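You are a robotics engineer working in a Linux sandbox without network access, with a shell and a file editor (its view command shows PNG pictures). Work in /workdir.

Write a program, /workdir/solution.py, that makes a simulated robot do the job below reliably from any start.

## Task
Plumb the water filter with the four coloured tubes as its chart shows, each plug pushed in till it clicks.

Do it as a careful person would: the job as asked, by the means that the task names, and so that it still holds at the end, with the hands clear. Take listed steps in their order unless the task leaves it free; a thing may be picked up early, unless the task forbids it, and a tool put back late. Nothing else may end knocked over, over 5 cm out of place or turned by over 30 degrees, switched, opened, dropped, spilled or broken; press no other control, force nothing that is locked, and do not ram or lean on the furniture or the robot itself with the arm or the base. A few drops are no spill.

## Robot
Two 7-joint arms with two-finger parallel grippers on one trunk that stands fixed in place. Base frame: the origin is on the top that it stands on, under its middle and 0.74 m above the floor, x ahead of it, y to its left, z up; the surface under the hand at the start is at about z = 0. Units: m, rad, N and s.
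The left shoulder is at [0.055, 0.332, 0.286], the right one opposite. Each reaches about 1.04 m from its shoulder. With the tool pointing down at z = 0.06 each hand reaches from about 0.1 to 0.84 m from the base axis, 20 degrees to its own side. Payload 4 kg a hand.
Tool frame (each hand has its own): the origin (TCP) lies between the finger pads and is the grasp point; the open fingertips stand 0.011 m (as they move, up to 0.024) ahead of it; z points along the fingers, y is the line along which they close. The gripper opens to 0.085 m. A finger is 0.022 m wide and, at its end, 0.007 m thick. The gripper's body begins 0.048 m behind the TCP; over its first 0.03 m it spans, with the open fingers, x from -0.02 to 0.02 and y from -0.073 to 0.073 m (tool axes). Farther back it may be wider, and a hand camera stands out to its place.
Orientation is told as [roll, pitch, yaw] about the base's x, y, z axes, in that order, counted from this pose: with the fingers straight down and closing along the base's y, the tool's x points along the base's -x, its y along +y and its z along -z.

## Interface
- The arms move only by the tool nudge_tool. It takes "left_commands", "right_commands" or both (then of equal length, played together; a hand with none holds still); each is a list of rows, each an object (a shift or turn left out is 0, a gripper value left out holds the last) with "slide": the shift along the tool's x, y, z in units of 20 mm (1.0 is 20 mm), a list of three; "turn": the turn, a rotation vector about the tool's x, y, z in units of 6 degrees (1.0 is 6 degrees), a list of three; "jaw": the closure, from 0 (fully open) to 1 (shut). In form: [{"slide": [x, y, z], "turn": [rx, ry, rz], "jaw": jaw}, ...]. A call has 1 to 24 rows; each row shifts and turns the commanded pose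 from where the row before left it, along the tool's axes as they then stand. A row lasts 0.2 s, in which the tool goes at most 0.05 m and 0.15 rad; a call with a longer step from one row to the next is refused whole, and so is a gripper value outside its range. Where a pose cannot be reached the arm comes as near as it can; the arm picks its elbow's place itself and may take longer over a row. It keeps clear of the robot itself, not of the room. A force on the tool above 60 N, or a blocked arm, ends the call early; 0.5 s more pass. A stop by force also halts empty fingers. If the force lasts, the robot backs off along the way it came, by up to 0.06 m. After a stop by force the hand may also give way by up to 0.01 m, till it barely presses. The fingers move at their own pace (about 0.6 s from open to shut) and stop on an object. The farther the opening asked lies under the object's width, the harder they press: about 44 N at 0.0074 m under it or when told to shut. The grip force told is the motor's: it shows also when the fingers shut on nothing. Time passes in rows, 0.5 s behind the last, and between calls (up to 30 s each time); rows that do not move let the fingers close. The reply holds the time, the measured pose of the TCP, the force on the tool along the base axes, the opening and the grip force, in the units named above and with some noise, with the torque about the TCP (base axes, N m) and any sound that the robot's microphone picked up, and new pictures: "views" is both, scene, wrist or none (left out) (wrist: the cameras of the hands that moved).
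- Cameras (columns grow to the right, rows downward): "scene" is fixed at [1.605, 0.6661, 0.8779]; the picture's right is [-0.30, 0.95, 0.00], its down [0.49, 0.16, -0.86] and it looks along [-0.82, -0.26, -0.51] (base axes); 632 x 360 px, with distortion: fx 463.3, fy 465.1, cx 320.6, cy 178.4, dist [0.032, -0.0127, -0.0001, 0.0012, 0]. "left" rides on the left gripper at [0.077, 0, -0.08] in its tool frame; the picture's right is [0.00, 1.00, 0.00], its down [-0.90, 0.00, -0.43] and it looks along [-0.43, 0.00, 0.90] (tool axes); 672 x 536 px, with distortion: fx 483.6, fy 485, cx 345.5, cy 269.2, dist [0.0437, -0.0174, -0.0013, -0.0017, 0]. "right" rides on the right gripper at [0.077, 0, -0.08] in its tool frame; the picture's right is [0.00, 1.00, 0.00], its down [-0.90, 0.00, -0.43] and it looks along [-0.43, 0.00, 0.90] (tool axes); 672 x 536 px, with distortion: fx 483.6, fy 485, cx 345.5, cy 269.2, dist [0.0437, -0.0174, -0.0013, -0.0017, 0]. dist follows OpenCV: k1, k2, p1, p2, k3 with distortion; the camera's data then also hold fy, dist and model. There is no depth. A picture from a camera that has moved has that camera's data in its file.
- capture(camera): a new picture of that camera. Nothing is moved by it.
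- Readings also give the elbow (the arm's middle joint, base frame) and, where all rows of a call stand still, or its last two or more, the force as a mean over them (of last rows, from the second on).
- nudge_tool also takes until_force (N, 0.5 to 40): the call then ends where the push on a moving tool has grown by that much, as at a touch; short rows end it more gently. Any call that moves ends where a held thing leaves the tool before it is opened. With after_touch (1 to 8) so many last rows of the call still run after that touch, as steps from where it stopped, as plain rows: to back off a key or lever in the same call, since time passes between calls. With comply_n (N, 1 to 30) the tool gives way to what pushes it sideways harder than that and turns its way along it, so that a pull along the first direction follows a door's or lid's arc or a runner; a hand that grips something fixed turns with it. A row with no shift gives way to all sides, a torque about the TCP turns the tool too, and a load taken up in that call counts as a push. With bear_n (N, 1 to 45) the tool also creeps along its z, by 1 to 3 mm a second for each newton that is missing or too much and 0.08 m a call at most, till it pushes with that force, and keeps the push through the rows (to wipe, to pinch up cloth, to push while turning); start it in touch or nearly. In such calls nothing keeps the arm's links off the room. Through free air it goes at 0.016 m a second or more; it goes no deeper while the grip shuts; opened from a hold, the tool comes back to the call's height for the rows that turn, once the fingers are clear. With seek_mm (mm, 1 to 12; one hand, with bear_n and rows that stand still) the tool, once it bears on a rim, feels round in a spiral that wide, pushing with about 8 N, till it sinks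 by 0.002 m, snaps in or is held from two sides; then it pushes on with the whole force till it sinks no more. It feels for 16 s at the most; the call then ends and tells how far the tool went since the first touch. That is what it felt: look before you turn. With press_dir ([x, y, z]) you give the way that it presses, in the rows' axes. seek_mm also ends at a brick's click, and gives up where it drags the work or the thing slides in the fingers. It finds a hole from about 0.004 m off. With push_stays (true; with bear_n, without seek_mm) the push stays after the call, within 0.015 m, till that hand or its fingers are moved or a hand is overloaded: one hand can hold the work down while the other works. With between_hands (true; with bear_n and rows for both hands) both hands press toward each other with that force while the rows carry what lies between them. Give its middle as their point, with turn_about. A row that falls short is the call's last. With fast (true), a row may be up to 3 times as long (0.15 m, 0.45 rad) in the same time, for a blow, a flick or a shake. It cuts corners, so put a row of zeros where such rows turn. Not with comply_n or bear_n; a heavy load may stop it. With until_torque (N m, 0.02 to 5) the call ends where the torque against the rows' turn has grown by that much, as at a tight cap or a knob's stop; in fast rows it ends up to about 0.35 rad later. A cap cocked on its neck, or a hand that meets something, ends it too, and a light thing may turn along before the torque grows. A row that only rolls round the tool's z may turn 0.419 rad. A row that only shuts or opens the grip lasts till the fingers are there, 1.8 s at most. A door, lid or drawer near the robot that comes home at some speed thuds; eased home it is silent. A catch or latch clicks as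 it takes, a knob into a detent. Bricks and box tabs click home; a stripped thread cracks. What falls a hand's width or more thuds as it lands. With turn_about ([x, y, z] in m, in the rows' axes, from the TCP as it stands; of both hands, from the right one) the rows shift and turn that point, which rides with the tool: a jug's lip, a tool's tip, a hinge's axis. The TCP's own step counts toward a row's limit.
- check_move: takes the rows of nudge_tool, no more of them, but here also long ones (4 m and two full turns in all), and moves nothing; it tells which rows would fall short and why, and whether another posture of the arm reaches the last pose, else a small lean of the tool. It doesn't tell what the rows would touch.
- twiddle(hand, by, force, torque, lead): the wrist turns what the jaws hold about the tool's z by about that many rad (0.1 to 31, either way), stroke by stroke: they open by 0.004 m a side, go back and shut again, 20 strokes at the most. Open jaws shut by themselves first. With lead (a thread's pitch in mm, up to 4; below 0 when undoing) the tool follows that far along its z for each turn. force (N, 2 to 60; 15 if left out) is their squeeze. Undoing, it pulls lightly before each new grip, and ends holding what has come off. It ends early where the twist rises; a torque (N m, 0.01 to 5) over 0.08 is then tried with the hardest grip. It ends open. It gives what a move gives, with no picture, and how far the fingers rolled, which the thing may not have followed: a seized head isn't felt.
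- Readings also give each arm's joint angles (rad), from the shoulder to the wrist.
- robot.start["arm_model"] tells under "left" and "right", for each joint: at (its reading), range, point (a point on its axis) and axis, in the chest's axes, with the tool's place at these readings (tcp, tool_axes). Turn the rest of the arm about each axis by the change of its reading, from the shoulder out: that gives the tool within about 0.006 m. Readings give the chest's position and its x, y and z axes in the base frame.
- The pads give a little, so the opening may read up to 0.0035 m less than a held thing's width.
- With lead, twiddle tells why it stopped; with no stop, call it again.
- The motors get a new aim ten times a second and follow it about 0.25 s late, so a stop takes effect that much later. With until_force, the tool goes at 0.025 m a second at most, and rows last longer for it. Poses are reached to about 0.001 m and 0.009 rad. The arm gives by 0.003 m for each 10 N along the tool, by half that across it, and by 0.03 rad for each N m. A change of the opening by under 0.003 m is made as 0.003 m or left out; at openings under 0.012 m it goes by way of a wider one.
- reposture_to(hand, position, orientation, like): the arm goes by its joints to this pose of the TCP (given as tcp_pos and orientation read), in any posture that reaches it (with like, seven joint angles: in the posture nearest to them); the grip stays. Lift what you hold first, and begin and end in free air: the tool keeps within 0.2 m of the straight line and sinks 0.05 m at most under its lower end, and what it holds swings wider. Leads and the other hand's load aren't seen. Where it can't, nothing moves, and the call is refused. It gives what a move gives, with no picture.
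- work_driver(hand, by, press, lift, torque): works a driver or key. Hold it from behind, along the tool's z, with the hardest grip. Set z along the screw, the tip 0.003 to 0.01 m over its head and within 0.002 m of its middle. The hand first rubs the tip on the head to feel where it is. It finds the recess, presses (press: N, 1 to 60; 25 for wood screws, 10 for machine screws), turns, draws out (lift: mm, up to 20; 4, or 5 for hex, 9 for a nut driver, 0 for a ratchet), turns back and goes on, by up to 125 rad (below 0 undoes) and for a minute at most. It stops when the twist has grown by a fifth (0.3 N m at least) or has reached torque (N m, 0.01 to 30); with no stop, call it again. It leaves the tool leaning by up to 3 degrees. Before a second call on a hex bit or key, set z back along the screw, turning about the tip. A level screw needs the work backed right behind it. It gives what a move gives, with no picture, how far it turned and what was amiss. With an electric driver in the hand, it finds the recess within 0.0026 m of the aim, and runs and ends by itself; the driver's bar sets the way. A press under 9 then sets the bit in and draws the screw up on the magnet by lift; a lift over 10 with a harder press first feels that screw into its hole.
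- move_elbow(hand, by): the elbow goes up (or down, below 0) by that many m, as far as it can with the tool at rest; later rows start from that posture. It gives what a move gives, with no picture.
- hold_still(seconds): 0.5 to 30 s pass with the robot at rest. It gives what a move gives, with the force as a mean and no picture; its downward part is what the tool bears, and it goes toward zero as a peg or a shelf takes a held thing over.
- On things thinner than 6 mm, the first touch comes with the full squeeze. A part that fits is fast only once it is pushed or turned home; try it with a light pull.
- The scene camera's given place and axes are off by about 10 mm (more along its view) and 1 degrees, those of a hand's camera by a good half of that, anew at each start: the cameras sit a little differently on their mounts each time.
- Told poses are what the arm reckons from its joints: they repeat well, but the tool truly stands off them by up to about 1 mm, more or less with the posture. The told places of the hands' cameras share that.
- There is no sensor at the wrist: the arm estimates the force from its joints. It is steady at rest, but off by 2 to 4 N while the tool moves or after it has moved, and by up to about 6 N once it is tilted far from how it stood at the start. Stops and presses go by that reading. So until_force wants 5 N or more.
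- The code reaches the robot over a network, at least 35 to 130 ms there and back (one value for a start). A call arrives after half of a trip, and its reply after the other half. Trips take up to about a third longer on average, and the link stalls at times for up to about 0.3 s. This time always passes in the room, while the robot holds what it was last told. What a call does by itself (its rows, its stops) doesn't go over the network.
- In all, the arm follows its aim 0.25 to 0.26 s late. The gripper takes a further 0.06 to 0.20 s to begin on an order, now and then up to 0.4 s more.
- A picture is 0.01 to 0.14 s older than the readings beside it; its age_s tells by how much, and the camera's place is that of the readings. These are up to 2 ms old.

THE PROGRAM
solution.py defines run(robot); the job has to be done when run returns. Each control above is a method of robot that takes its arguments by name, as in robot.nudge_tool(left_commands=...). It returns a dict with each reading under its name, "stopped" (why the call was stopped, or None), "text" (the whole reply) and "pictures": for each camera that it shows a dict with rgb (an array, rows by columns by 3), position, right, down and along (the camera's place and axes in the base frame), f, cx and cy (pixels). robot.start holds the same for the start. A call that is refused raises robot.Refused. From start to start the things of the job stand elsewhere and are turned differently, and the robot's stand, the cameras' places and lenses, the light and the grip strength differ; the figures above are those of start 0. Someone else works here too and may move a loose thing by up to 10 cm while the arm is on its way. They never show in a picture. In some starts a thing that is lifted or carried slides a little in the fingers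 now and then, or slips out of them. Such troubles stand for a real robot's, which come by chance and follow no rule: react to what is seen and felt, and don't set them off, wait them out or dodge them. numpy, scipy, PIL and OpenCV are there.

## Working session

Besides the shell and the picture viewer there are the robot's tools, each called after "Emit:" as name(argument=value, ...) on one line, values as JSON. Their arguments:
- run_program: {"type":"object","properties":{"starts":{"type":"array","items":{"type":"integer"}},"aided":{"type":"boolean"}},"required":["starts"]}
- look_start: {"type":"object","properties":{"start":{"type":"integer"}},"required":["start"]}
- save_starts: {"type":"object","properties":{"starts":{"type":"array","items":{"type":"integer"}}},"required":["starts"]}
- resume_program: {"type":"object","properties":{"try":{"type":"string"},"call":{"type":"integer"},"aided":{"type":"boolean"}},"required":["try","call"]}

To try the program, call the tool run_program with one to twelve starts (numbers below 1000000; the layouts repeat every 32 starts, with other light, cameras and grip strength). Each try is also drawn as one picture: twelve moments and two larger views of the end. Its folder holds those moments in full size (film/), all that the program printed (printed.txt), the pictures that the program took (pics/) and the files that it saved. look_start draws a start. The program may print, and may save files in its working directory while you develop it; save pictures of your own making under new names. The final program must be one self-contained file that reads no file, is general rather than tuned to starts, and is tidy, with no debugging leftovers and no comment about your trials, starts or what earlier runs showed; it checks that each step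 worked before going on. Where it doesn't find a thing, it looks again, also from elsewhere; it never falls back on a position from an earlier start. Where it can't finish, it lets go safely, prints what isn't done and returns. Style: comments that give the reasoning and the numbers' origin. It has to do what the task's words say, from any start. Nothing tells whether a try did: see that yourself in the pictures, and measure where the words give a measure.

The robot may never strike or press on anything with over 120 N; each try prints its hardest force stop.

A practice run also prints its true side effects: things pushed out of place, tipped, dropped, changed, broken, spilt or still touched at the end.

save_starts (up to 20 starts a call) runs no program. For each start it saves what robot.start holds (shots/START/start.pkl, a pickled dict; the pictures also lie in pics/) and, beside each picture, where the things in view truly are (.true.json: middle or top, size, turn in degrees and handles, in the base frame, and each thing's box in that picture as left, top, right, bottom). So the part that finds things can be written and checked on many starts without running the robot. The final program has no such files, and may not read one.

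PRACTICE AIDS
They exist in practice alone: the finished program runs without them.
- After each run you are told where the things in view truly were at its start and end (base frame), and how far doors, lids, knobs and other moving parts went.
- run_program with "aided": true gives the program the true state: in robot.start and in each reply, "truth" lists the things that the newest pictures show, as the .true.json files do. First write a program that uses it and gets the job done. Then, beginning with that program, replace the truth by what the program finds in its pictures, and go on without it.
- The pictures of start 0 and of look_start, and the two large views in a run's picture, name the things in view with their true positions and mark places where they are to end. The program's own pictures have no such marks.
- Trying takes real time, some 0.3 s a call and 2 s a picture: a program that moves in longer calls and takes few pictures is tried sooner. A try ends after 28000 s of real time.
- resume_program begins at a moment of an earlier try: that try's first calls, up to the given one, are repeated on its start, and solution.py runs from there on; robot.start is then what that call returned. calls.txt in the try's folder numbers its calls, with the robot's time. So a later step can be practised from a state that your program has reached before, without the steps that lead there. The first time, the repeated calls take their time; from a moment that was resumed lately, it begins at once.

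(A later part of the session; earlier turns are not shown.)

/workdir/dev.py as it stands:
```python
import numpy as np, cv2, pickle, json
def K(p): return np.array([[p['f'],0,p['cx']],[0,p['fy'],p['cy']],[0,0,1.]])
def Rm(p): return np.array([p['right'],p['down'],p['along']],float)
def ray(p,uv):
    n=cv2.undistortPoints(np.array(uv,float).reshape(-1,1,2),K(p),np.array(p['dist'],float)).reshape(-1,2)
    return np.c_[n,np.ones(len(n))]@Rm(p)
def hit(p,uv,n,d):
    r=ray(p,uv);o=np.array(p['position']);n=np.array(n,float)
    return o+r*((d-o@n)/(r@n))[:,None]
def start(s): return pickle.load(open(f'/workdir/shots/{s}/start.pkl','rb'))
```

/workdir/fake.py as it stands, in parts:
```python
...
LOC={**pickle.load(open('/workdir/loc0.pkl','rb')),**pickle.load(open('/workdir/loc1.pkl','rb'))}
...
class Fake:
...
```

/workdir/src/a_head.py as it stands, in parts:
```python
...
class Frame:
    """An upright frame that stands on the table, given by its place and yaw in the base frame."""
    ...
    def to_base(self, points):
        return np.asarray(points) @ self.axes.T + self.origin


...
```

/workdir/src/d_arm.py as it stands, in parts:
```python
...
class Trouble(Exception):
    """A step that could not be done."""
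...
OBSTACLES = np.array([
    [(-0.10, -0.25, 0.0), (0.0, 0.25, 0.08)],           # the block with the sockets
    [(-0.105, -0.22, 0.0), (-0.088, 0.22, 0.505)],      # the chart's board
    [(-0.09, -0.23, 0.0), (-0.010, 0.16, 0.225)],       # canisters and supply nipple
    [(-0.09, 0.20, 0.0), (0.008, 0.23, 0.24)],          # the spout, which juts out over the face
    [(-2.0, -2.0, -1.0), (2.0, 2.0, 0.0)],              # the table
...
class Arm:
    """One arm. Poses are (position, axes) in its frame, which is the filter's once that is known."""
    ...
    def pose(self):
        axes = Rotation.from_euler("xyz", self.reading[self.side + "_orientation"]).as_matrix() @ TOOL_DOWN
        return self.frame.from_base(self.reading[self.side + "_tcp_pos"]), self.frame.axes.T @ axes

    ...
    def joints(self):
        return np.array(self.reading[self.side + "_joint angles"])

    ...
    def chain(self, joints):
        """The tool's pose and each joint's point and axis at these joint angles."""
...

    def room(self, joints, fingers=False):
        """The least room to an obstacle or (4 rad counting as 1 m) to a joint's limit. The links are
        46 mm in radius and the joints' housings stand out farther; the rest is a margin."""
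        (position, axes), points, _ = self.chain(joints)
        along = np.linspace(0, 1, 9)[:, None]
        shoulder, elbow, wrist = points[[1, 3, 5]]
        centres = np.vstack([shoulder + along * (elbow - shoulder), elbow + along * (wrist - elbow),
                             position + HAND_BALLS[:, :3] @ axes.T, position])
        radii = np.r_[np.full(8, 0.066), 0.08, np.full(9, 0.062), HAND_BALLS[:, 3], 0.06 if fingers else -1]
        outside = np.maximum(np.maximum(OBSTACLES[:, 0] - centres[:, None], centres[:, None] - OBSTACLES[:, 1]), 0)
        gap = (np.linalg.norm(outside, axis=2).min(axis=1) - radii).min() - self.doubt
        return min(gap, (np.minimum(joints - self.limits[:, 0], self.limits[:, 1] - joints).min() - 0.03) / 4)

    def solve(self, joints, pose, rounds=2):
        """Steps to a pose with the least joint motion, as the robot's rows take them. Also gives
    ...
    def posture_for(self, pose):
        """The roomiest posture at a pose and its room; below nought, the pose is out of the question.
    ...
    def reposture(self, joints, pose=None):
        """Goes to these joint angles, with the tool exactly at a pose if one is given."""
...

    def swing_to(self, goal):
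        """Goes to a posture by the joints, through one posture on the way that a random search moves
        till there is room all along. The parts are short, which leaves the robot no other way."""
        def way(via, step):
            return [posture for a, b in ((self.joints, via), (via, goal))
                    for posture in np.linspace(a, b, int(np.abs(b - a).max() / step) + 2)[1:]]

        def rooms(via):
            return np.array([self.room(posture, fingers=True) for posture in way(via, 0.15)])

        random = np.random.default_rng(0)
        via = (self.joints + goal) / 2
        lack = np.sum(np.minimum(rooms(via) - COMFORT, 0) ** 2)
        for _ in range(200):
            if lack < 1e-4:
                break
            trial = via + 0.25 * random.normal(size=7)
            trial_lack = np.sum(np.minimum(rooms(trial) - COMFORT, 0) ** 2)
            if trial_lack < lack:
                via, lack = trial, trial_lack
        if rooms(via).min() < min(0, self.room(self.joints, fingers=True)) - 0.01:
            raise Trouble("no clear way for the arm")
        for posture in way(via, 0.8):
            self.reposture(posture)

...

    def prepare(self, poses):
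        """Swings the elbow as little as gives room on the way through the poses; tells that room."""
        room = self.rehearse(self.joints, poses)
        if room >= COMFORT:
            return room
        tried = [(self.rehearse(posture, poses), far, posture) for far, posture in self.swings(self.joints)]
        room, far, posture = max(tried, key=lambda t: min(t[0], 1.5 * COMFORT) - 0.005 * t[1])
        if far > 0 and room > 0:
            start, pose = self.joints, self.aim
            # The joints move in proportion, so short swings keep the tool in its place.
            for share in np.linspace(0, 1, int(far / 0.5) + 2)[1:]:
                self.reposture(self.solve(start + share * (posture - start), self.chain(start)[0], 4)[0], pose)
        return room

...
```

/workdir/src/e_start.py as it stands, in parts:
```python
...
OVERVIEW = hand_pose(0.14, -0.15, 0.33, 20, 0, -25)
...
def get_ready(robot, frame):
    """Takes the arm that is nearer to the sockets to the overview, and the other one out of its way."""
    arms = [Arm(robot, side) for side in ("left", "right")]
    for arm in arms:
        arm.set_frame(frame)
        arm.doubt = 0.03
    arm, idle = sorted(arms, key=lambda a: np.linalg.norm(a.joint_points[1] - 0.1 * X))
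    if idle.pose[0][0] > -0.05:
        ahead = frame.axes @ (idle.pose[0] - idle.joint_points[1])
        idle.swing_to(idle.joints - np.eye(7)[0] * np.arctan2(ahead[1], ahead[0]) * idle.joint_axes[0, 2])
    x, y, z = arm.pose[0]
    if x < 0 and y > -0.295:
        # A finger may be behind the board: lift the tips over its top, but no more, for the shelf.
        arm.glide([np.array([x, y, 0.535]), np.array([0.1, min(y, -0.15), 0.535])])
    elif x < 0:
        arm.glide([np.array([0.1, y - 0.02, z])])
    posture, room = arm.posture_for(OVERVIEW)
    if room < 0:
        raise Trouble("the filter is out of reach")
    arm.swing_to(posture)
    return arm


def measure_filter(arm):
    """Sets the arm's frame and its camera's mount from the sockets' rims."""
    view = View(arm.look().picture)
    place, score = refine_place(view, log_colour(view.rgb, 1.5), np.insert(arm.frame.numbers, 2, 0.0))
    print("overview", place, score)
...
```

Emit:
run_program(starts=[18,56,6,36,25,28,10,62])

```text
start 18: the program ran to its end; ended at 56 s after 36 calls; force stops 0; side effects: none; picture: runs/010_start18/film.png
truly, at the start (base frame, m): red tube middle [0.672, 0.414, 0.004]; red tube plug middle [0.557, 0.447, 0.008], turned 54.0 degrees; red tube plug middle [0.604, 0.512, 0.008], turned 54.0 degrees; yellow tube middle [0.516, 0.145, 0.004]; yellow tube plug middle [0.429, 0.228, 0.008], turned 27.0 degrees; yellow tube plug middle [0.501, 0.264, 0.008], turned 27.0 degrees; green tube middle [0.786, 0.471, 0.004]; green tube plug middle [0.708, 0.562, 0.008], turned 21.0 degrees; green tube plug middle [0.782, 0.591, 0.008], turned 21.0 degrees; blue tube middle [0.702, 0.346, 0.006]; blue tube plug middle [0.592, 0.39, 0.008], turned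 48.0 degrees; blue tube plug middle [0.642, 0.45, 0.008], turned 49.0 degrees
truly, at the end (base frame, m): red tube middle [0.672, 0.414, 0.004]; red tube plug middle [0.557, 0.447, 0.008], turned 54.0 degrees; red tube plug middle [0.604, 0.512, 0.008], turned 54.0 degrees; yellow tube middle [0.516, 0.145, 0.004]; yellow tube plug middle [0.429, 0.228, 0.008], turned 27.0 degrees; yellow tube plug middle [0.501, 0.264, 0.008], turned 27.0 degrees; green tube middle [0.786, 0.471, 0.004]; green tube plug middle [0.708, 0.562, 0.008], turned 21.0 degrees; green tube plug middle [0.782, 0.591, 0.008], turned 21.0 degrees; blue tube middle [0.702, 0.346, 0.006]; blue tube plug middle [0.592, 0.39, 0.008], turned 48.0 degrees; blue tube plug middle [0.642, 0.45, 0.008], turned 49.0 degrees
coarse [0.5224 0.4691 5.515 ]
ready 25.8 [ 0.14   -0.1499  0.3299] [0.367 0.52  0.091 1.145 0.229 1.688 0.923]
overview [ 0.5203  0.4771 -0.0004  5.5132] 10.570253474495951
rims [1, 2, 3, 4, 5, 6]
CAL 0.51794 0.48484 5.49744 2e-05 0.00933 -0.00741 -0.00086 0.00071 0.00072 0.057
rims [3, 4, 5, 6, 7]
CAL 0.52096 0.47176 5.49834 -0.00068 -0.00023 -0.01707 -0.00152 0.00143 0.00052 0.057
rims [5, 6, 7]
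CAL 0.52082 0.47182 5.49591 -0.00069 -2e-05 -0.01728 -0.001 0.00167 0.00236 0.066
rims [2, 3, 4, 6]
CAL 0.52081 0.4718 5.49669 -0.00084 2e-05 -0.01722 -0.00091 0.00211 0.00168 0.073
rims [1, 2]
CAL 0.52082 0.47179 5.4978 -0.00112 0.00015 -0.01724 -0.00051 0.00299 0.00088 0.076
measured 39.0
44.8 [ 0.223  0.78   0.953  1.283 -0.792  1.161  1.552] 0.028
47.5 [ 0.208  0.92   0.937  1.466 -0.967  1.175  1.723] 0.026
49.3 [ 0.543  0.728  1.004  1.934 -0.991  0.951  1.768] 0.032
51.1 [ 0.752  0.522  1.204  1.733 -0.695  1.218  1.424] 0.081
55.6 [1.159 1.011 1.501 1.005 0.093 1.929 1.66 ] 0.021

start 56: the program ran to its end; ended at 57 s after 36 calls; force stops 0; side effects: none; picture: runs/010_start56/film.png
truly, at the start (base frame, m): red tube middle [0.669, 0.272, 0.006]; red tube plug middle [0.581, 0.347, 0.008], turned 30.0 degrees; red tube plug middle [0.631, 0.384, 0.008], turned 37.0 degrees; yellow tube middle [0.461, 0.155, 0.004]; yellow tube plug middle [0.384, 0.246, 0.008], turned 20.0 degrees; yellow tube plug middle [0.459, 0.274, 0.008], turned 20.0 degrees; green tube middle [0.828, 0.543, 0.004]; green tube plug middle [0.709, 0.548, 0.008], turned 68.0 degrees; green tube plug middle [0.739, 0.622, 0.008], turned 68.0 degrees; blue tube middle [0.601, 0.323, 0.004]; blue tube plug middle [0.483, 0.336, 0.008], turned 62.0 degrees; blue tube plug middle [0.516, 0.409, 0.008], turned 64.0 degrees
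truly, at the end (base frame, m): red tube middle [0.669, 0.272, 0.006]; red tube plug middle [0.581, 0.347, 0.008], turned 30.0 degrees; red tube plug middle [0.631, 0.384, 0.008], turned 37.0 degrees; yellow tube middle [0.461, 0.155, 0.004]; yellow tube plug middle [0.384, 0.246, 0.008], turned 20.0 degrees; yellow tube plug middle [0.459, 0.274, 0.008], turned 20.0 degrees; green tube middle [0.828, 0.543, 0.004]; green tube plug middle [0.709, 0.548, 0.008], turned 68.0 degrees; green tube plug middle [0.739, 0.622, 0.008], turned 68.0 degrees; blue tube middle [0.601, 0.323, 0.004]; blue tube plug middle [0.483, 0.336, 0.008], turned 62.0 degrees; blue tube plug middle [0.516, 0.409, 0.008], turned 64.0 degrees
coarse [0.5473 0.4631 5.5059]
ready 27.4 [ 0.1401 -0.1499  0.3297] [0.351 0.586 0.068 1.037 0.244 1.733 0.935]
overview [0.5242 0.4651 0.0043 5.5147] 10.395545556973403
rims [1, 2, 3, 4, 5, 6]
CAL 0.52588 0.46998 5.49884 -0.0 0.00197 -0.00191 0.00033 0.00284 0.00291 0.069
rims [2, 3, 4, 5, 6]
CAL 0.52018 0.47181 5.50047 0.00362 0.00332 -0.0002 -0.00186 0.00775 0.00308 0.074
rims [5, 6, 7]
CAL 0.51998 0.47186 5.50103 0.00266 0.00392 -0.00037 -0.00025 0.011 0.00263 0.093
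rims [2, 3, 4, 5]
CAL 0.52013 0.47181 5.50056 0.00316 0.0036 -0.00032 -0.00099 0.00926 0.00296 0.103
rims [1, 2]
CAL 0.52014 0.4719 5.49677 0.00393 0.00316 -0.00022 -0.0025 0.00675 0.0059 0.114
measured 40.7
46.0 [ 0.227  0.784  0.962  1.283 -0.799  1.168  1.557] 0.029
48.8 [ 0.22   0.929  0.962  1.477 -0.988  1.18   1.74 ] 0.028
50.8 [ 0.546  0.733  1.016  1.93  -0.997  0.963  1.773] 0.033
52.4 [ 0.764  0.532  1.229  1.735 -0.709  1.229  1.438] 0.082
57.0 [1.169 1.016 1.524 1.016 0.08  1.922 1.67 ] 0.023

start 6: the program ran to its end; ended at 47 s after 33 calls; force stops 0; side effects: none; picture: runs/010_start6/film.png
truly, at the start (base frame, m): red tube middle [0.659, 0.378, 0.007]; red tube plug middle [0.57, 0.459, 0.008], turned 24.0 degrees; red tube plug middle [0.644, 0.491, 0.008], turned 24.0 degrees; yellow tube middle [0.493, 0.21, 0.004]; yellow tube plug middle [0.384, 0.259, 0.008], turned 46.0 degrees; yellow tube plug middle [0.439, 0.317, 0.008], turned 46.0 degrees; green tube middle [0.791, 0.328, 0.004]; green tube plug middle [0.693, 0.398, 0.008], turned 35.0 degrees; green tube plug middle [0.759, 0.444, 0.008], turned 35.0 degrees; blue tube middle [0.583, 0.296, 0.004]; blue tube plug middle [0.483, 0.361, 0.008], turned 38.0 degrees; blue tube plug middle [0.546, 0.409, 0.008], turned 38.0 degrees
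truly, at the end (base frame, m): red tube middle [0.659, 0.378, 0.007]; red tube plug middle [0.57, 0.459, 0.008], turned 24.0 degrees; red tube plug middle [0.644, 0.491, 0.008], turned 24.0 degrees; yellow tube middle [0.493, 0.21, 0.004]; yellow tube plug middle [0.384, 0.259, 0.008], turned 46.0 degrees; yellow tube plug middle [0.439, 0.317, 0.008], turned 46.0 degrees; green tube middle [0.791, 0.328, 0.004]; green tube plug middle [0.693, 0.398, 0.008], turned 35.0 degrees; green tube plug middle [0.759, 0.444, 0.008], turned 35.0 degrees; blue tube middle [0.583, 0.296, 0.004]; blue tube plug middle [0.483, 0.361, 0.008], turned 38.0 degrees; blue tube plug middle [0.546, 0.409, 0.008], turned 38.0 degrees
coarse [0.5155 0.4751 5.4864]
ready 16.8 [ 0.1396 -0.1496  0.3298] [0.375 0.483 0.099 1.21  0.237 1.66  0.948]
overview [0.5212 0.4587 0.0176 5.5066] 9.657513007388225
rims [1, 2, 3, 4, 5, 6]
CAL 0.5223 0.46781 5.50011 -1e-05 -0.00641 0.0059 -9e-05 -0.00039 -0.00039 0.053
rims [2, 3, 4, 5, 6]
CAL 0.52114 0.47204 5.49934 0.00035 -0.00332 0.00887 1e-05 -0.0004 9e-05 0.059
rims [5, 6, 7]
CAL 0.52121 0.47202 5.50032 0.00044 -0.00353 0.00895 -0.00062 -0.00079 -0.00055 0.068
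rims [2, 3, 4, 5, 6]
CAL 0.52124 0.47205 5.49869 0.00055 -0.00367 0.009 -0.00099 -0.00113 0.00089 0.067
rims [1, 2]
CAL 0.52124 0.47204 5.49874 0.00054 -0.00366 0.00899 -0.00096 -0.00109 0.00085 0.064
measured 30.5
36.0 [ 0.22   0.784  0.955  1.276 -0.796  1.169  1.553] 0.027
39.0 [ 0.216  0.927  0.955  1.466 -0.977  1.182  1.726] 0.028
40.7 [ 0.546  0.73   1.009  1.932 -0.991  0.955  1.765] 0.032
42.4 [ 0.756  0.531  1.215  1.731 -0.702  1.223  1.429] 0.082
46.8 [1.15  0.977 1.414 1.002 0.15  1.936 1.607] 0.019

start 36: the program crashed; ended at 20 s after 7 calls; force stops 0; side effects: none; picture: runs/010_start36/film.png
truly, at the start (base frame, m): red tube middle [0.706, 0.415, 0.004]; red tube plug middle [0.595, 0.457, 0.008], turned 50.0 degrees; red tube plug middle [0.646, 0.518, 0.008], turned 50.0 degrees; yellow tube middle [0.542, 0.214, 0.004]; yellow tube plug middle [0.426, 0.244, 0.008], turned 56.0 degrees; yellow tube plug middle [0.471, 0.31, 0.008], turned 56.0 degrees; green tube middle [0.792, 0.508, 0.004]; green tube plug middle [0.683, 0.557, 0.008], turned 46.0 degrees; green tube plug middle [0.738, 0.615, 0.008], turned 46.0 degrees; blue tube middle [0.643, 0.307, 0.004]; blue tube plug middle [0.525, 0.331, 0.008], turned 59.0 degrees; blue tube plug middle [0.566, 0.4, 0.008], turned 59.0 degrees
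truly, at the end (base frame, m): red tube middle [0.706, 0.415, 0.004]; red tube plug middle [0.595, 0.457, 0.008], turned 50.0 degrees; red tube plug middle [0.646, 0.518, 0.008], turned 50.0 degrees; yellow tube middle [0.542, 0.214, 0.004]; yellow tube plug middle [0.426, 0.244, 0.008], turned 56.0 degrees; yellow tube plug middle [0.471, 0.31, 0.008], turned 56.0 degrees; green tube middle [0.792, 0.508, 0.004]; green tube plug middle [0.683, 0.557, 0.008], turned 46.0 degrees; green tube plug middle [0.738, 0.615, 0.008], turned 46.0 degrees; blue tube middle [0.643, 0.307, 0.004]; blue tube plug middle [0.525, 0.331, 0.008], turned 59.0 degrees; blue tube plug middle [0.566, 0.4, 0.008], turned 59.0 degrees
coarse [0.5034 0.4694 5.4983]
Traceback (most recent call last):
  File "solution.py", line 428, in reposture
    stopped = self.note(self.robot.reposture_to(hand=self.side, position=self.frame.to_base(pose[0]).tolist(),
                        ~~~~~~~~~~~~~~~~~~~~~~~^^^^^^^^^^^^^^^^^^^^^^^^^^^^^^^^^^^^^^^^^^^^^^^^^^^^^^^^^^^^^^^
Refused: it found no way there; nothing moved

During handling of the above exception, another exception occurred:

Traceback (most recent call last):
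  File "solution.py", line 585, in run
    arm = get_ready(robot, frame)
  File "solution.py", line 555, in get_ready
    arm.swing_to(posture)
    ~~~~~~~~~~~~^^^^^^^^^
  File "solution.py", line 459, in swing_to
    self.reposture(posture)
    ~~~~~~~~~~~~~~^^^^^^^^^
  File "solution.py", line 431, in reposture
    raise Trouble(str(refusal))
<run_path>.Trouble: it found no way there; nothing moved

start 25: the program ran to its end; ended at 42 s after 27 calls; force stops 0; side effects: none; picture: runs/010_start25/film.png
truly, at the start (base frame, m): red tube middle [0.436, -0.609, 0.006]; red tube plug middle [0.503, -0.529, 0.01], turned 153.0 degrees; red tube plug middle [0.535, -0.561, 0.008], turned 104.0 degrees; yellow tube middle [0.272, -0.442, 0.004]; yellow tube plug middle [0.318, -0.333, 0.008], turned -42.0 degrees; yellow tube plug middle [0.377, -0.385, 0.008], turned -43.0 degrees; green tube middle [0.544, -0.689, 0.004]; green tube plug middle [0.641, -0.618, 0.008], turned -73.0 degrees; green tube plug middle [0.664, -0.695, 0.008], turned -73.0 degrees; blue tube middle [0.366, -0.497, 0.004]; blue tube plug middle [0.446, -0.404, 0.008], turned -58.0 degrees; blue tube plug middle [0.48, -0.476, 0.008], turned -59.0 degrees
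truly, at the end (base frame, m): red tube middle [0.436, -0.609, 0.006]; red tube plug middle [0.503, -0.529, 0.01], turned 153.0 degrees; red tube plug middle [0.535, -0.561, 0.008], turned 104.0 degrees; yellow tube middle [0.272, -0.442, 0.004]; yellow tube plug middle [0.318, -0.333, 0.008], turned -42.0 degrees; yellow tube plug middle [0.377, -0.385, 0.008], turned -43.0 degrees; green tube middle [0.544, -0.689, 0.004]; green tube plug middle [0.641, -0.618, 0.008], turned -73.0 degrees; green tube plug middle [0.664, -0.695, 0.008], turned -73.0 degrees; blue tube middle [0.366, -0.497, 0.004]; blue tube plug middle [0.446, -0.404, 0.008], turned -58.0 degrees; blue tube plug middle [0.48, -0.476, 0.008], turned -59.0 degrees
coarse [ 0.5362 -0.4548  3.9213]
ready 20.3 [ 0.1403 -0.1498  0.33  ] [-0.873 -0.176 -0.115  2.    -0.356  1.178 -1.925]
overview [ 0.5384 -0.4423  0.0068  3.9258] 9.512153507535722
rims [1, 2, 3, 4, 5, 6]
CAL 0.5448 -0.44404 3.91877 -1e-05 -0.0011 0.00108 -0.00021 -0.00301 -0.0031 0.05
rims [2, 3, 4, 5, 6]
CAL 0.54257 -0.4526 3.92127 -0.00821 -0.00396 -0.00137 -0.00136 -0.00246 -0.00422 0.075
rims [4, 5, 6, 7]
CAL 0.54261 -0.45267 3.92369 -0.00836 -0.00412 -0.00136 -0.00195 -0.00216 -0.00578 0.09
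rims [2, 3, 4, 6]
CAL 0.54258 -0.45223 3.93345 -0.00978 -0.00148 -0.00118 0.00543 0.00311 -0.01437 0.235
rims [0, 1, 2, 3]
CAL 0.54269 -0.45227 3.92446 -0.00848 -0.00294 -0.00112 0.00086 -0.00103 -0.00686 0.198
measured 30.9
33.5 [-0.37   0.565  0.04   1.405  0.244  1.059 -2.086] 0.08
35.1 [-0.356  0.726  0.002  1.52   0.194  0.977 -2.114] 0.031
36.7 [-0.199  0.501  0.     1.99   0.218  0.757 -2.323] 0.033
38.5 [-0.211  0.216  0.005  1.857  0.161  1.166 -2.211] 0.085
41.5 [-0.494 -0.651  0.531  2.332 -0.803  1.03  -1.662] 0.042

start 28: the program ran to its end; ended at 53 s after 34 calls; force stops 0; side effects: none; picture: runs/010_start28/film.png
truly, at the start (base frame, m): red tube middle [0.755, 0.437, 0.004]; red tube plug middle [0.635, 0.423, 0.008], turned 78.0 degrees; red tube plug middle [0.653, 0.492, 0.008], turned 83.0 degrees; yellow tube middle [0.549, 0.253, 0.004]; yellow tube plug middle [0.429, 0.239, 0.008], turned 78.0 degrees; yellow tube plug middle [0.449, 0.315, 0.008], turned 79.0 degrees; green tube middle [0.847, 0.559, 0.007]; green tube plug middle [0.745, 0.609, 0.008], turned -104.0 degrees; green tube plug middle [0.771, 0.628, 0.01], turned -146.0 degrees; blue tube middle [0.667, 0.274, 0.006]; blue tube plug middle [0.564, 0.321, 0.008], turned 44.0 degrees; blue tube plug middle [0.6, 0.376, 0.008], turned 50.0 degrees
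truly, at the end (base frame, m): red tube middle [0.755, 0.437, 0.004]; red tube plug middle [0.635, 0.423, 0.008], turned 78.0 degrees; red tube plug middle [0.653, 0.492, 0.008], turned 83.0 degrees; yellow tube middle [0.549, 0.253, 0.004]; yellow tube plug middle [0.429, 0.239, 0.008], turned 78.0 degrees; yellow tube plug middle [0.449, 0.315, 0.008], turned 79.0 degrees; green tube middle [0.847, 0.559, 0.007]; green tube plug middle [0.745, 0.609, 0.008], turned -104.0 degrees; green tube plug middle [0.771, 0.628, 0.01], turned -146.0 degrees; blue tube middle [0.667, 0.274, 0.006]; blue tube plug middle [0.564, 0.321, 0.008], turned 44.0 degrees; blue tube plug middle [0.6, 0.376, 0.008], turned 50.0 degrees
coarse [0.5101 0.4644 5.5126]
ready 20.6 [ 0.14   -0.15    0.3303] [0.387 0.496 0.093 1.187 0.23  1.679 0.906]
overview [0.5231 0.4615 0.0102 5.4988] 9.445207255525435
rims [1, 2, 3, 4, 5, 6]
CAL 0.5211 0.47095 5.49324 0.0 -0.00052 0.00051 -0.00362 0.00239 0.00246 0.085
rims [2, 3, 4, 5, 6]
CAL 0.52342 0.47116 5.48866 -0.00183 -0.00077 0.0 -0.00375 0.00091 0.00578 0.09
rims [5, 6, 7]
CAL 0.52344 0.47117 5.49695 -0.00304 -0.00105 0.00036 -0.00494 0.0045 -0.00011 0.107
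rims [2, 3, 4, 6]
CAL 0.52328 0.47121 5.49869 -0.00361 -0.00065 0.00027 -0.004 0.00642 -0.00143 0.12
rims [0, 1, 2]
CAL 0.52327 0.47121 5.49705 -0.00345 -0.00082 0.00018 -0.00452 0.00595 -0.00025 0.125
measured 35.8
41.4 [ 0.232  0.799  0.988  1.271 -0.826  1.187  1.56 ] 0.03
45.0 [ 0.227  0.939  0.979  1.463 -0.998  1.196  1.735] 0.03
46.9 [ 0.565  0.75   1.045  1.927 -1.016  0.981  1.782] 0.032
48.8 [ 0.768  0.559  1.257  1.723 -0.735  1.253  1.454] 0.083
53.2 [1.148 0.995 1.452 0.991 0.124 1.936 1.635] 0.019

start 10: the program ran to its end; ended at 41 s after 27 calls; force stops 0; side effects: none; picture: runs/010_start10/film.png
truly, at the start (base frame, m): red tube middle [0.362, -0.597, 0.004]; red tube plug middle [0.41, -0.487, 0.008], turned -43.0 degrees; red tube plug middle [0.469, -0.542, 0.008], turned -43.0 degrees; yellow tube middle [0.202, -0.475, 0.004]; yellow tube plug middle [0.286, -0.39, 0.008], turned -65.0 degrees; yellow tube plug middle [0.321, -0.463, 0.008], turned -65.0 degrees; green tube middle [0.562, -0.684, 0.004]; green tube plug middle [0.587, -0.567, 0.008], turned -31.0 degrees; green tube plug middle [0.655, -0.609, 0.008], turned -31.0 degrees; blue tube middle [0.414, -0.542, 0.008]; blue tube plug middle [0.461, -0.434, 0.008], turned -46.0 degrees; blue tube plug middle [0.517, -0.491, 0.008], turned -45.0 degrees
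truly, at the end (base frame, m): red tube middle [0.362, -0.597, 0.004]; red tube plug middle [0.41, -0.487, 0.008], turned -43.0 degrees; red tube plug middle [0.469, -0.542, 0.008], turned -43.0 degrees; yellow tube middle [0.202, -0.475, 0.004]; yellow tube plug middle [0.286, -0.39, 0.008], turned -65.0 degrees; yellow tube plug middle [0.321, -0.463, 0.008], turned -65.0 degrees; green tube middle [0.562, -0.684, 0.004]; green tube plug middle [0.587, -0.567, 0.008], turned -31.0 degrees; green tube plug middle [0.655, -0.609, 0.008], turned -31.0 degrees; blue tube middle [0.414, -0.542, 0.008]; blue tube plug middle [0.461, -0.434, 0.008], turned -46.0 degrees; blue tube plug middle [0.517, -0.491, 0.008], turned -45.0 degrees
coarse [ 0.5414 -0.4514  3.9118]
ready 20.2 [ 0.1401 -0.1501  0.3303] [-0.789 -0.178 -0.07   2.002 -0.346  1.162 -1.977]
overview [ 0.5354 -0.4479  0.02    3.9354] 9.518210688130798
rims [1, 2, 3, 4, 5, 6]
CAL 0.54291 -0.44573 3.92364 -1e-05 -0.00507 0.00493 0.00416 0.00273 0.00277 0.056
rims [2, 3, 4, 5, 6]
CAL 0.54363 -0.44986 3.92182 -0.00376 -0.00514 0.00487 0.00408 0.00143 0.0041 0.053
rims [5, 6, 7]
CAL 0.54365 -0.4498 3.92568 -0.00457 -0.00494 0.00484 0.00449 0.00397 0.00129 0.062
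rims [2, 3, 4, 5, 6]
CAL 0.54361 -0.44996 3.92434 -0.00398 -0.00534 0.00484 0.00355 0.00196 0.00224 0.083
rims [0, 1, 2, 3]
CAL 0.54361 -0.44995 3.92492 -0.00419 -0.00528 0.00483 0.00373 0.00263 0.00185 0.091
measured 30.4
32.9 [-0.34   0.571  0.077  1.398  0.227  1.065 -2.073] 0.078
34.5 [-0.335  0.726  0.026  1.517  0.176  0.979 -2.105] 0.031
36.1 [-0.173  0.503  0.021  1.988  0.204  0.757 -2.32 ] 0.031
37.7 [-0.19   0.213  0.026  1.859  0.15   1.162 -2.208] 0.087
40.7 [-0.447 -0.67   0.536  2.334 -0.784  0.997 -1.698] 0.042

start 62: the program ran to its end; ended at 61 s after 36 calls; force stops 0; side effects: none; picture: runs/010_start62/film.png
truly, at the start (base frame, m): red tube middle [0.724, 0.439, 0.004]; red tube plug middle [0.606, 0.423, 0.008], turned 78.0 degrees; red tube plug middle [0.623, 0.502, 0.008], turned 78.0 degrees; yellow tube middle [0.505, 0.133, 0.004]; yellow tube plug middle [0.428, 0.225, 0.008], turned 20.0 degrees; yellow tube plug middle [0.503, 0.252, 0.008], turned 20.0 degrees; green tube middle [0.825, 0.572, 0.004]; green tube plug middle [0.707, 0.554, 0.008], turned 80.0 degrees; green tube plug middle [0.721, 0.632, 0.008], turned 80.0 degrees; blue tube middle [0.588, 0.331, 0.004]; blue tube plug middle [0.469, 0.346, 0.008], turned 63.0 degrees; blue tube plug middle [0.505, 0.417, 0.008], turned 63.0 degrees
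truly, at the end (base frame, m): red tube middle [0.724, 0.439, 0.004]; red tube plug middle [0.606, 0.423, 0.008], turned 78.0 degrees; red tube plug middle [0.623, 0.502, 0.008], turned 78.0 degrees; yellow tube middle [0.505, 0.133, 0.004]; yellow tube plug middle [0.428, 0.225, 0.008], turned 20.0 degrees; yellow tube plug middle [0.503, 0.252, 0.008], turned 20.0 degrees; green tube middle [0.825, 0.572, 0.004]; green tube plug middle [0.707, 0.554, 0.008], turned 80.0 degrees; green tube plug middle [0.721, 0.632, 0.008], turned 80.0 degrees; blue tube middle [0.588, 0.331, 0.004]; blue tube plug middle [0.469, 0.346, 0.008], turned 63.0 degrees; blue tube plug middle [0.505, 0.417, 0.008], turned 63.0 degrees
coarse [0.5531 0.4631 5.5118]
ready 29.9 [ 0.1401 -0.1504  0.3301] [0.356 0.602 0.091 1.005 0.23  1.744 0.948]
overview [0.5278 0.4523 0.0153 5.5006] 11.67002639063898
rims [1, 2, 3, 4, 5, 6, 7]
CAL 0.52644 0.46201 5.4929 0.0 -0.00532 0.00483 -0.00472 -0.00343 -0.00356 0.062
rims [2, 3, 4, 5, 6]
CAL 0.5213 0.47184 5.49676 0.00235 0.00035 0.01312 -0.0104 -6e-05 -0.00358 0.065
rims [5, 6, 7]
CAL 0.52121 0.47187 5.49389 0.00264 0.00074 0.01285 -0.00917 -0.00083 -0.00174 0.096
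rims [2, 3, 4, 5]
CAL 0.52096 0.47186 5.49701 0.00201 0.00138 0.01281 -0.00753 0.00148 -0.00446 0.118
rims [0, 1, 2]
CAL 0.52095 0.47185 5.49742 0.00211 0.0015 0.01275 -0.00713 0.00126 -0.00494 0.121
measured 44.2
50.2 [ 0.211  0.777  0.934  1.276 -0.782  1.164  1.548] 0.025
53.0 [ 0.211  0.916  0.937  1.473 -0.967  1.164  1.726] 0.027
54.7 [ 0.534  0.716  0.983  1.936 -0.981  0.934  1.759] 0.032
56.6 [ 0.737  0.517  1.183  1.726 -0.686  1.216  1.415] 0.08
61.2 [1.157 1.007 1.485 1.004 0.103 1.932 1.651] 0.02
```

```bash
cd /workdir; cat runs/010_start36/calls.txt; ls runs/010_start36 runs/010_start36/film; cat > t36.py <<'E'
from fake import *
n=36
r=Fake(n)
old=Arm.reposture
def rp(s,j,pose=None):
    (p,A),pts,_=s.chain(j)
    print(s.side,s.joints.round(2),'->',j.round(2),s.frame.to_base(p),s.frame.to_base(pts[3]),s.room(j,True)); old(s,j,pose)
Arm.reposture=rp
get_ready(r,Frame(0.5034,0.4694,5.4983))
E
python3 t36.py
```

```text
1 4.8 s reposture_to
2 6.6 s reposture_to
3 10.8 s nudge_tool
4 14.4 s reposture_to
5 17.0 s reposture_to
6 19.5 s reposture_to
runs/010_start36:
calls.txt
film
film.png
pics
printed.txt
solution.py

runs/010_start36/film:
00_0s.png
01_0s.png
02_7s.png
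03_7s.png
04_7s.png
05_14s.png
06_14s.png
07_20s.png
08_20s.png
09_20s.png
10_20s.png
11_20s.png
right [ 0.83  0.4   0.03  0.86 -0.01  1.88  2.33] -> [ 0.42  0.4   0.03  0.86 -0.01  1.88  2.33] [ 0.486 -0.147  0.461] [ 0.211 -0.269  0.674] 0.033010000000000046
right [ 0.42  0.4   0.03  0.86 -0.01  1.88  2.33] -> [-0.    0.4   0.03  0.86 -0.01  1.88  2.33] [ 0.524 -0.336  0.461] [ 0.223 -0.336  0.674] 0.033010000000000046
left [-1.99 -0.29 -1.76  0.97 -0.27  1.97 -2.83] -> [-1.6  -0.36 -1.55  1.28 -0.25  1.72 -2.07] [0.395 0.184 0.457] [0.052 0.175 0.677] 0.062103930128360726
left [-1.6  -0.36 -1.55  1.28 -0.25  1.72 -2.07] -> [-1.2  -0.43 -1.35  1.59 -0.23  1.48 -1.32] [0.356 0.159 0.388] [-0.015  0.163  0.665] 0.05094035906424639
left [-1.2  -0.43 -1.35  1.59 -0.23  1.48 -1.32] -> [-0.81 -0.51 -1.14  1.9  -0.21  1.23 -0.56] [0.306 0.159 0.33 ] [-0.091  0.184  0.651] 0.04904072078674275
left [-0.81 -0.51 -1.14  1.9  -0.21  1.23 -0.56] -> [-0.42 -0.58 -0.93  2.21 -0.19  0.98  0.19] [0.258 0.179 0.279] [-0.157  0.242  0.635] 0.03349458674757126
left [-0.42 -0.58 -0.93  2.21 -0.19  0.98  0.19] -> [-0.01 -0.06 -0.41  1.72  0.02  1.32  0.55] [0.368 0.202 0.369] [0.033 0.336 0.706] -0.005700724280789507
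left [-0.01 -0.06 -0.41  1.72  0.02  1.32  0.55] -> [0.39 0.46 0.1  1.24 0.23 1.65 0.92] [0.496 0.264 0.33 ] [0.237 0.262 0.662] 0.0470126929408233
```

View /workdir/runs/010_start36/film.png

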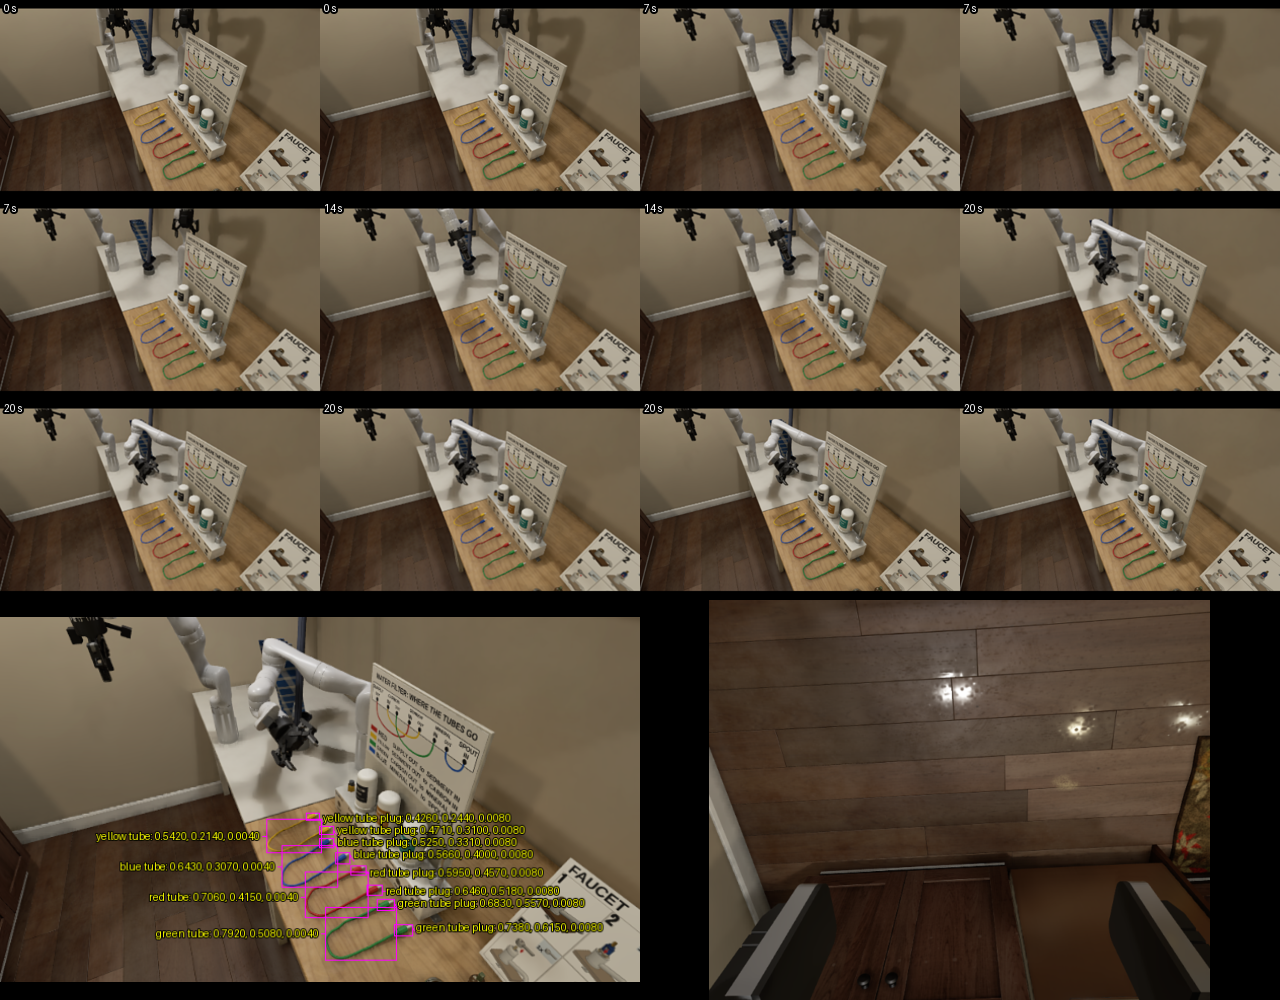

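```bash
cd /workdir && python3 - <<'E'
s=open('src/d_arm.py').read()
old=s[s.index("    def swing_to(self, goal):"):s.index("    def prepare(self, poses):")]
new='''    def swing_to(self, goal, through=(), first_leg_waits=False):
        """Blends the joints over to a posture while the TCP keeps to straight lines through some
        places. The parts are short, which leaves the robot no other way."""
        start = self.joints
        places = np.array([self.chain(start)[0][0], *through, self.chain(goal)[0][0]])
        lengths = np.r_[0, np.cumsum(np.linalg.norm(np.diff(places, axis=0), axis=1))]
        count = int(max(np.abs(goal - start).max() / 0.6, lengths[-1] / 0.08)) + 1
        for way in np.union1d(np.linspace(0, lengths[-1], count + 1), lengths)[1:]:
            joints = start + (goal - start) * way / lengths[-1]
            self.reposture(self.bend_to(joints, np.array([np.interp(way, lengths, p) for p in places.T])))

    def bend_to(self, joints, place):
        """The nearest posture with the TCP at a place and the hand as upright as it was, or as
        nearly so as the limits of the joints allow."""
        axes = self.chain(joints)[0][1]
        for _ in range(12):
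            joints = np.clip(self.solve(joints, (place, axes))[0], *(self.limits + (0.06, -0.06)).T)
            axes = self.chain(joints)[0][1]
        return joints

'''
s=s.replace(old,new)
s=s.replace("def room(self, joints, fingers=False):","def room(self, joints):").replace(", position])\n","])\n").replace(", 0.06 if fingers else -1]","]")
s=s.replace("def swing_to(self, goal, through=(), first_leg_waits=False):","def swing_to(self, goal, through=()):")
open('src/d_arm.py','w').write(s)
s=open('src/e_start.py').read()
a=s.index("    x, y, z = arm.pose[0]");b=s.index("    return arm\n")
s=s[:a]+'''    posture, room = arm.posture_for(OVERVIEW)
    if room < 0:
        raise Trouble("the filter is out of reach")
    x, y, z = arm.pose[0]
    if x < 0 and y > -0.295:
        # A finger may be behind the board: lift the tips over its top, but no more, for the shelf.
        while z < 0.534:
            z = min(z + 0.04, 0.535)
            arm.reposture(arm.bend_to(arm.joints, np.array([x, y, z])))
    arm.swing_to(posture, [np.array([max(x, 0.09), min(y - 0.02, -0.15), z])])
'''+s[b:]
s=s.replace("""        idle.swing_to(idle.joints - np.eye(7)[0] * np.arctan2(ahead[1], ahead[0]) * idle.joint_axes[0, 2])""","""        for _ in range(2):
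            idle.reposture(idle.joints - np.eye(7)[0] * np.arctan2(ahead[1], ahead[0]) * idle.joint_axes[0, 2] / 2)""")
open('src/e_start.py','w').write(s)
E
cat > t_go.py <<'E'
from fake import *
rr=Fake.reposture_to
def rp(s,hand,**k):
    q0=s.q[hand].copy(); out=rr(s,hand,**k); a=s.f[hand]
    for t in np.linspace(q0,s.q[hand],6):
        (p,A),pts,_=a.chain(t)
        tips=p+np.array([[x,y,0.011] for x in(-.011,.011) for y in(-.05,.05)])@A.T
        lo,hi=OBSTACLES[1]; s.tips.append((np.linalg.norm(np.maximum(np.maximum(lo-tips,tips-hi),0),axis=1).min(),p[2]))
        w=a.frame.to_base(np.vstack([np.linspace(pts[3],pts[5],5),np.linspace(pts[5],p,5)])); s.pole.append(np.linalg.norm(w[:,:2],axis=1).min()); s.tilt.append(np.degrees(np.arccos(-A[2,2])))
    return out
Fake.reposture_to=rp
for n in sorted(LOC):
    r=Fake(n); r.tips=[];r.pole=[];r.tilt=[]; r0=min(r.f[d].room(r.q[d]) for d in r.q)
    a=get_ready(r,Frame(*LOC[n]))
    print(n,a.side[0],'%.3f %.3f tips %.3f pole %.3f tilt %.0f'%(r.f[a.side].room(Arm(r,a.side).joints),min(r.log),min([t for t,z in r.tips if z>0.525] or [9]),min(r.pole),max(r.tilt)),r.reposts,a.joints.round(1))
E
python3 t_go.py
```

```text
0 l 0.007 0.007 tips 0.021 pole 0.224 tilt 20 10 [0.4 0.4 0.1 1.3 0.2 1.6 0.9]
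1 l 0.028 -0.008 tips 0.022 pole 0.245 tilt 20 12 [0.3 0.5 0.1 1.2 0.2 1.6 1. ]
2 l 0.010 0.010 tips 0.015 pole 0.273 tilt 20 11 [0.4 0.5 0.1 1.2 0.2 1.7 0.9]
3 l 0.021 0.008 tips 0.021 pole 0.216 tilt 20 11 [0.4 0.5 0.1 1.2 0.2 1.7 0.9]
4 l 0.011 0.008 tips 0.022 pole 0.217 tilt 20 10 [0.4 0.5 0.1 1.2 0.2 1.7 0.9]
5 l 0.024 0.023 tips 9.000 pole 0.271 tilt 20 8 [0.4 0.5 0.1 1.2 0.2 1.7 1. ]
6 l 0.011 0.011 tips 9.000 pole 0.274 tilt 20 8 [0.4 0.5 0.1 1.2 0.2 1.7 1. ]
7 l 0.022 0.008 tips 0.022 pole 0.206 tilt 20 11 [0.4 0.5 0.1 1.1 0.2 1.7 0.9]
8 r 0.010 0.007 tips 9.000 pole 0.266 tilt 20 9 [-1.1 -0.2 -0.1  2.  -0.4  1.2 -1.7]
9 l 0.009 0.002 tips 9.000 pole 0.269 tilt 20 9 [0.3 0.5 0.1 1.2 0.2 1.7 1. ]
10 r -0.001 -0.001 tips 9.000 pole 0.277 tilt 20 9 [-0.9 -0.2 -0.1  2.  -0.4  1.2 -2. ]
11 l 0.026 0.008 tips 0.021 pole 0.227 tilt 20 11 [0.4 0.5 0.1 1.1 0.2 1.7 0.9]
12 r 0.005 0.005 tips 9.000 pole 0.200 tilt 20 5 [-1.1 -0.2 -0.1  2.  -0.4  1.3 -1.7]
13 l 0.021 0.010 tips 9.000 pole 0.247 tilt 20 8 [0.4 0.5 0.1 1.1 0.2 1.7 0.9]
14 r 0.026 0.025 tips 9.000 pole 0.199 tilt 20 4 [-0.9 -0.2 -0.1  2.  -0.4  1.2 -1.9]
15 l 0.010 0.010 tips 9.000 pole 0.257 tilt 20 8 [0.4 0.5 0.1 1.2 0.2 1.7 0.9]
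16 r 0.060 0.060 tips 9.000 pole 0.268 tilt 20 3 [-0.8 -0.2 -0.1  2.  -0.3  1.2 -2. ]
17 l 0.004 0.004 tips 9.000 pole 0.278 tilt 20 9 [0.4 0.5 0.1 1.1 0.2 1.7 0.9]
18 l 0.000 -0.004 tips 0.021 pole 0.252 tilt 20 10 [0.4 0.5 0.1 1.2 0.2 1.7 0.9]
19 l -0.011 -0.018 tips 0.022 pole 0.249 tilt 20 11 [0.4 0.5 0.1 1.1 0.2 1.7 1. ]
20 l 0.005 0.005 tips 0.015 pole 0.266 tilt 20 11 [0.4 0.5 0.1 1.2 0.2 1.7 0.9]
21 r 0.059 0.059 tips 9.000 pole 0.252 tilt 20 3 [-1.1 -0.2 -0.1  2.  -0.4  1.3 -1.7]
22 r 0.043 0.043 tips 9.000 pole 0.283 tilt 20 3 [-0.9 -0.2 -0.1  2.  -0.4  1.2 -1.9]
23 l -0.007 -0.007 tips 9.000 pole 0.274 tilt 20 9 [0.4 0.5 0.1 1.1 0.2 1.7 0.9]
24 l 0.007 0.007 tips 9.000 pole 0.262 tilt 20 8 [0.4 0.5 0.1 1.2 0.2 1.7 0.9]
25 r 0.000 0.000 tips 9.000 pole 0.273 tilt 20 9 [-0.9 -0.2 -0.1  2.  -0.4  1.2 -1.9]
26 r 0.059 0.059 tips 9.000 pole 0.267 tilt 20 3 [-1.1 -0.2 -0.1  2.  -0.4  1.2 -1.8]
27 l 0.004 0.004 tips 9.000 pole 0.260 tilt 20 9 [0.4 0.5 0.1 1.2 0.2 1.7 1. ]
28 l 0.018 0.015 tips 9.000 pole 0.257 tilt 20 8 [0.4 0.5 0.1 1.2 0.2 1.7 0.9]
29 r 0.025 0.022 tips 9.000 pole 0.191 tilt 20 4 [-1.  -0.1 -0.1  2.  -0.4  1.2 -1.8]
30 l 0.007 0.007 tips 0.012 pole 0.279 tilt 20 11 [0.4 0.6 0.1 1.1 0.2 1.7 1. ]
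31 l 0.021 0.021 tips 9.000 pole 0.274 tilt 20 8 [0.4 0.5 0.1 1.2 0.2 1.7 0.9]
32 l -0.001 -0.001 tips 9.000 pole 0.276 tilt 20 9 [0.4 0.5 0.1 1.1 0.2 1.7 1. ]
33 l 0.015 -0.003 tips 0.021 pole 0.237 tilt 20 10 [0.4 0.5 0.1 1.3 0.2 1.6 0.9]
34 l 0.025 -0.011 tips 0.021 pole 0.254 tilt 20 12 [0.4 0.5 0.1 1.1 0.2 1.7 1. ]
35 l -0.000 -0.000 tips 0.022 pole 0.202 tilt 20 10 [0.3 0.5 0.1 1.1 0.2 1.7 1. ]
36 l 0.013 0.007 tips 0.021 pole 0.212 tilt 20 11 [0.4 0.5 0.1 1.2 0.2 1.7 0.9]
37 l -0.003 -0.003 tips 9.000 pole 0.259 tilt 20 9 [0.3 0.5 0.1 1.2 0.2 1.7 1. ]
38 l 0.006 0.006 tips 0.016 pole 0.274 tilt 20 11 [0.4 0.5 0.1 1.2 0.2 1.7 0.9]
39 l 0.014 -0.018 tips 0.048 pole 0.275 tilt 20 10 [0.4 0.4 0.1 1.3 0.2 1.6 0.9]
40 r 0.058 0.058 tips 9.000 pole 0.289 tilt 20 4 [-1.  -0.1 -0.1  2.  -0.4  1.2 -1.8]
41 l 0.016 0.008 tips 0.021 pole 0.231 tilt 20 12 [0.4 0.5 0.1 1.2 0.2 1.7 1. ]
42 r -0.005 -0.005 tips 9.000 pole 0.296 tilt 20 9 [-0.9 -0.1 -0.1  1.9 -0.4  1.2 -1.9]
43 l 0.014 0.011 tips 0.020 pole 0.275 tilt 20 11 [0.4 0.5 0.1 1.2 0.2 1.7 0.9]
44 r 0.007 0.007 tips 9.000 pole 0.253 tilt 20 8 [-1.2 -0.2 -0.1  2.  -0.4  1.3 -1.6]
45 l 0.021 0.003 tips 0.020 pole 0.248 tilt 20 12 [0.4 0.5 0.1 1.2 0.2 1.7 0.9]
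46 r 0.052 0.052 tips 9.000 pole 0.277 tilt 20 3 [-0.9 -0.2 -0.1  2.  -0.4  1.2 -1.9]
47 l -0.002 -0.002 tips 9.000 pole 0.275 tilt 20 9 [0.4 0.5 0.1 1.1 0.2 1.7 1. ]
48 r 0.058 0.058 tips 9.000 pole 0.275 tilt 20 4 [-0.8 -0.2 -0.1  2.  -0.3  1.1 -2. ]
49 l 0.002 0.002 tips 9.000 pole 0.268 tilt 20 8 [0.4 0.5 0.1 1.2 0.2 1.7 0.9]
50 l 0.015 0.007 tips 0.021 pole 0.252 tilt 20 12 [0.4 0.5 0.1 1.2 0.2 1.7 0.9]
51 l 0.012 0.010 tips 0.018 pole 0.271 tilt 20 12 [0.4 0.5 0.1 1.2 0.2 1.7 1. ]
52 l 0.014 0.007 tips 0.021 pole 0.261 tilt 20 12 [0.4 0.4 0.1 1.3 0.2 1.6 0.9]
53 r 0.042 0.042 tips 9.000 pole 0.276 tilt 20 9 [-1.  -0.2 -0.1  2.  -0.4  1.2 -1.8]
54 r 0.046 0.045 tips 9.000 pole 0.201 tilt 20 4 [-0.8 -0.1 -0.1  2.  -0.3  1.1 -2. ]
55 l 0.026 -0.008 tips 0.021 pole 0.249 tilt 20 12 [0.4 0.5 0.1 1.2 0.2 1.7 1. ]
56 l 0.029 -0.005 tips 0.021 pole 0.242 tilt 20 12 [0.4 0.6 0.1 1.  0.2 1.7 1. ]
57 r 0.008 0.008 tips 9.000 pole 0.206 tilt 20 4 [-0.9 -0.2 -0.1  2.  -0.4  1.2 -1.9]
58 r 0.059 0.059 tips 9.000 pole 0.269 tilt 20 3 [-1.  -0.2 -0.1  2.  -0.4  1.2 -1.8]
59 l 0.013 -0.001 tips 0.020 pole 0.259 tilt 20 12 [0.4 0.6 0.1 1.  0.2 1.7 0.9]
60 l 0.013 0.002 tips 0.021 pole 0.271 tilt 20 12 [0.4 0.5 0.1 1.1 0.2 1.7 1. ]
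61 r 0.048 0.048 tips 9.000 pole 0.268 tilt 20 4 [-1.  -0.2 -0.1  2.  -0.4  1.2 -1.8]
62 l 0.032 0.002 tips 0.021 pole 0.216 tilt 20 11 [0.4 0.6 0.1 1.  0.2 1.7 1. ]
63 l 0.017 -0.002 tips 0.016 pole 0.263 tilt 20 12 [0.4 0.5 0.1 1.1 0.2 1.7 0.9]
65 l 0.007 0.007 tips 9.000 pole 0.274 tilt 20 9 [0.3 0.5 0.1 1.1 0.2 1.7 1. ]
75 l 0.017 0.017 tips 9.000 pole 0.271 tilt 20 9 [0.4 0.6 0.1 1.  0.2 1.7 0.9]
77 l 0.014 -0.001 tips 0.021 pole 0.247 tilt 20 12 [0.4 0.5 0.1 1.1 0.2 1.7 1. ]
91 l 0.003 -0.020 tips 0.015 pole 0.257 tilt 20 11 [0.4 0.5 0.1 1.2 0.2 1.7 1. ]
97 l 0.014 -0.008 tips 0.021 pole 0.245 tilt 20 11 [0.3 0.6 0.1 1.1 0.2 1.7 1. ]
107 l 0.012 0.012 tips 9.000 pole 0.275 tilt 20 8 [0.4 0.5 0.1 1.2 0.2 1.7 1. ]
109 l 0.026 0.007 tips 0.019 pole 0.201 tilt 20 11 [0.3 0.5 0.1 1.1 0.2 1.7 1. ]
123 l 0.022 0.006 tips 0.021 pole 0.247 tilt 20 12 [0.4 0.4 0.1 1.3 0.2 1.6 0.9]
```

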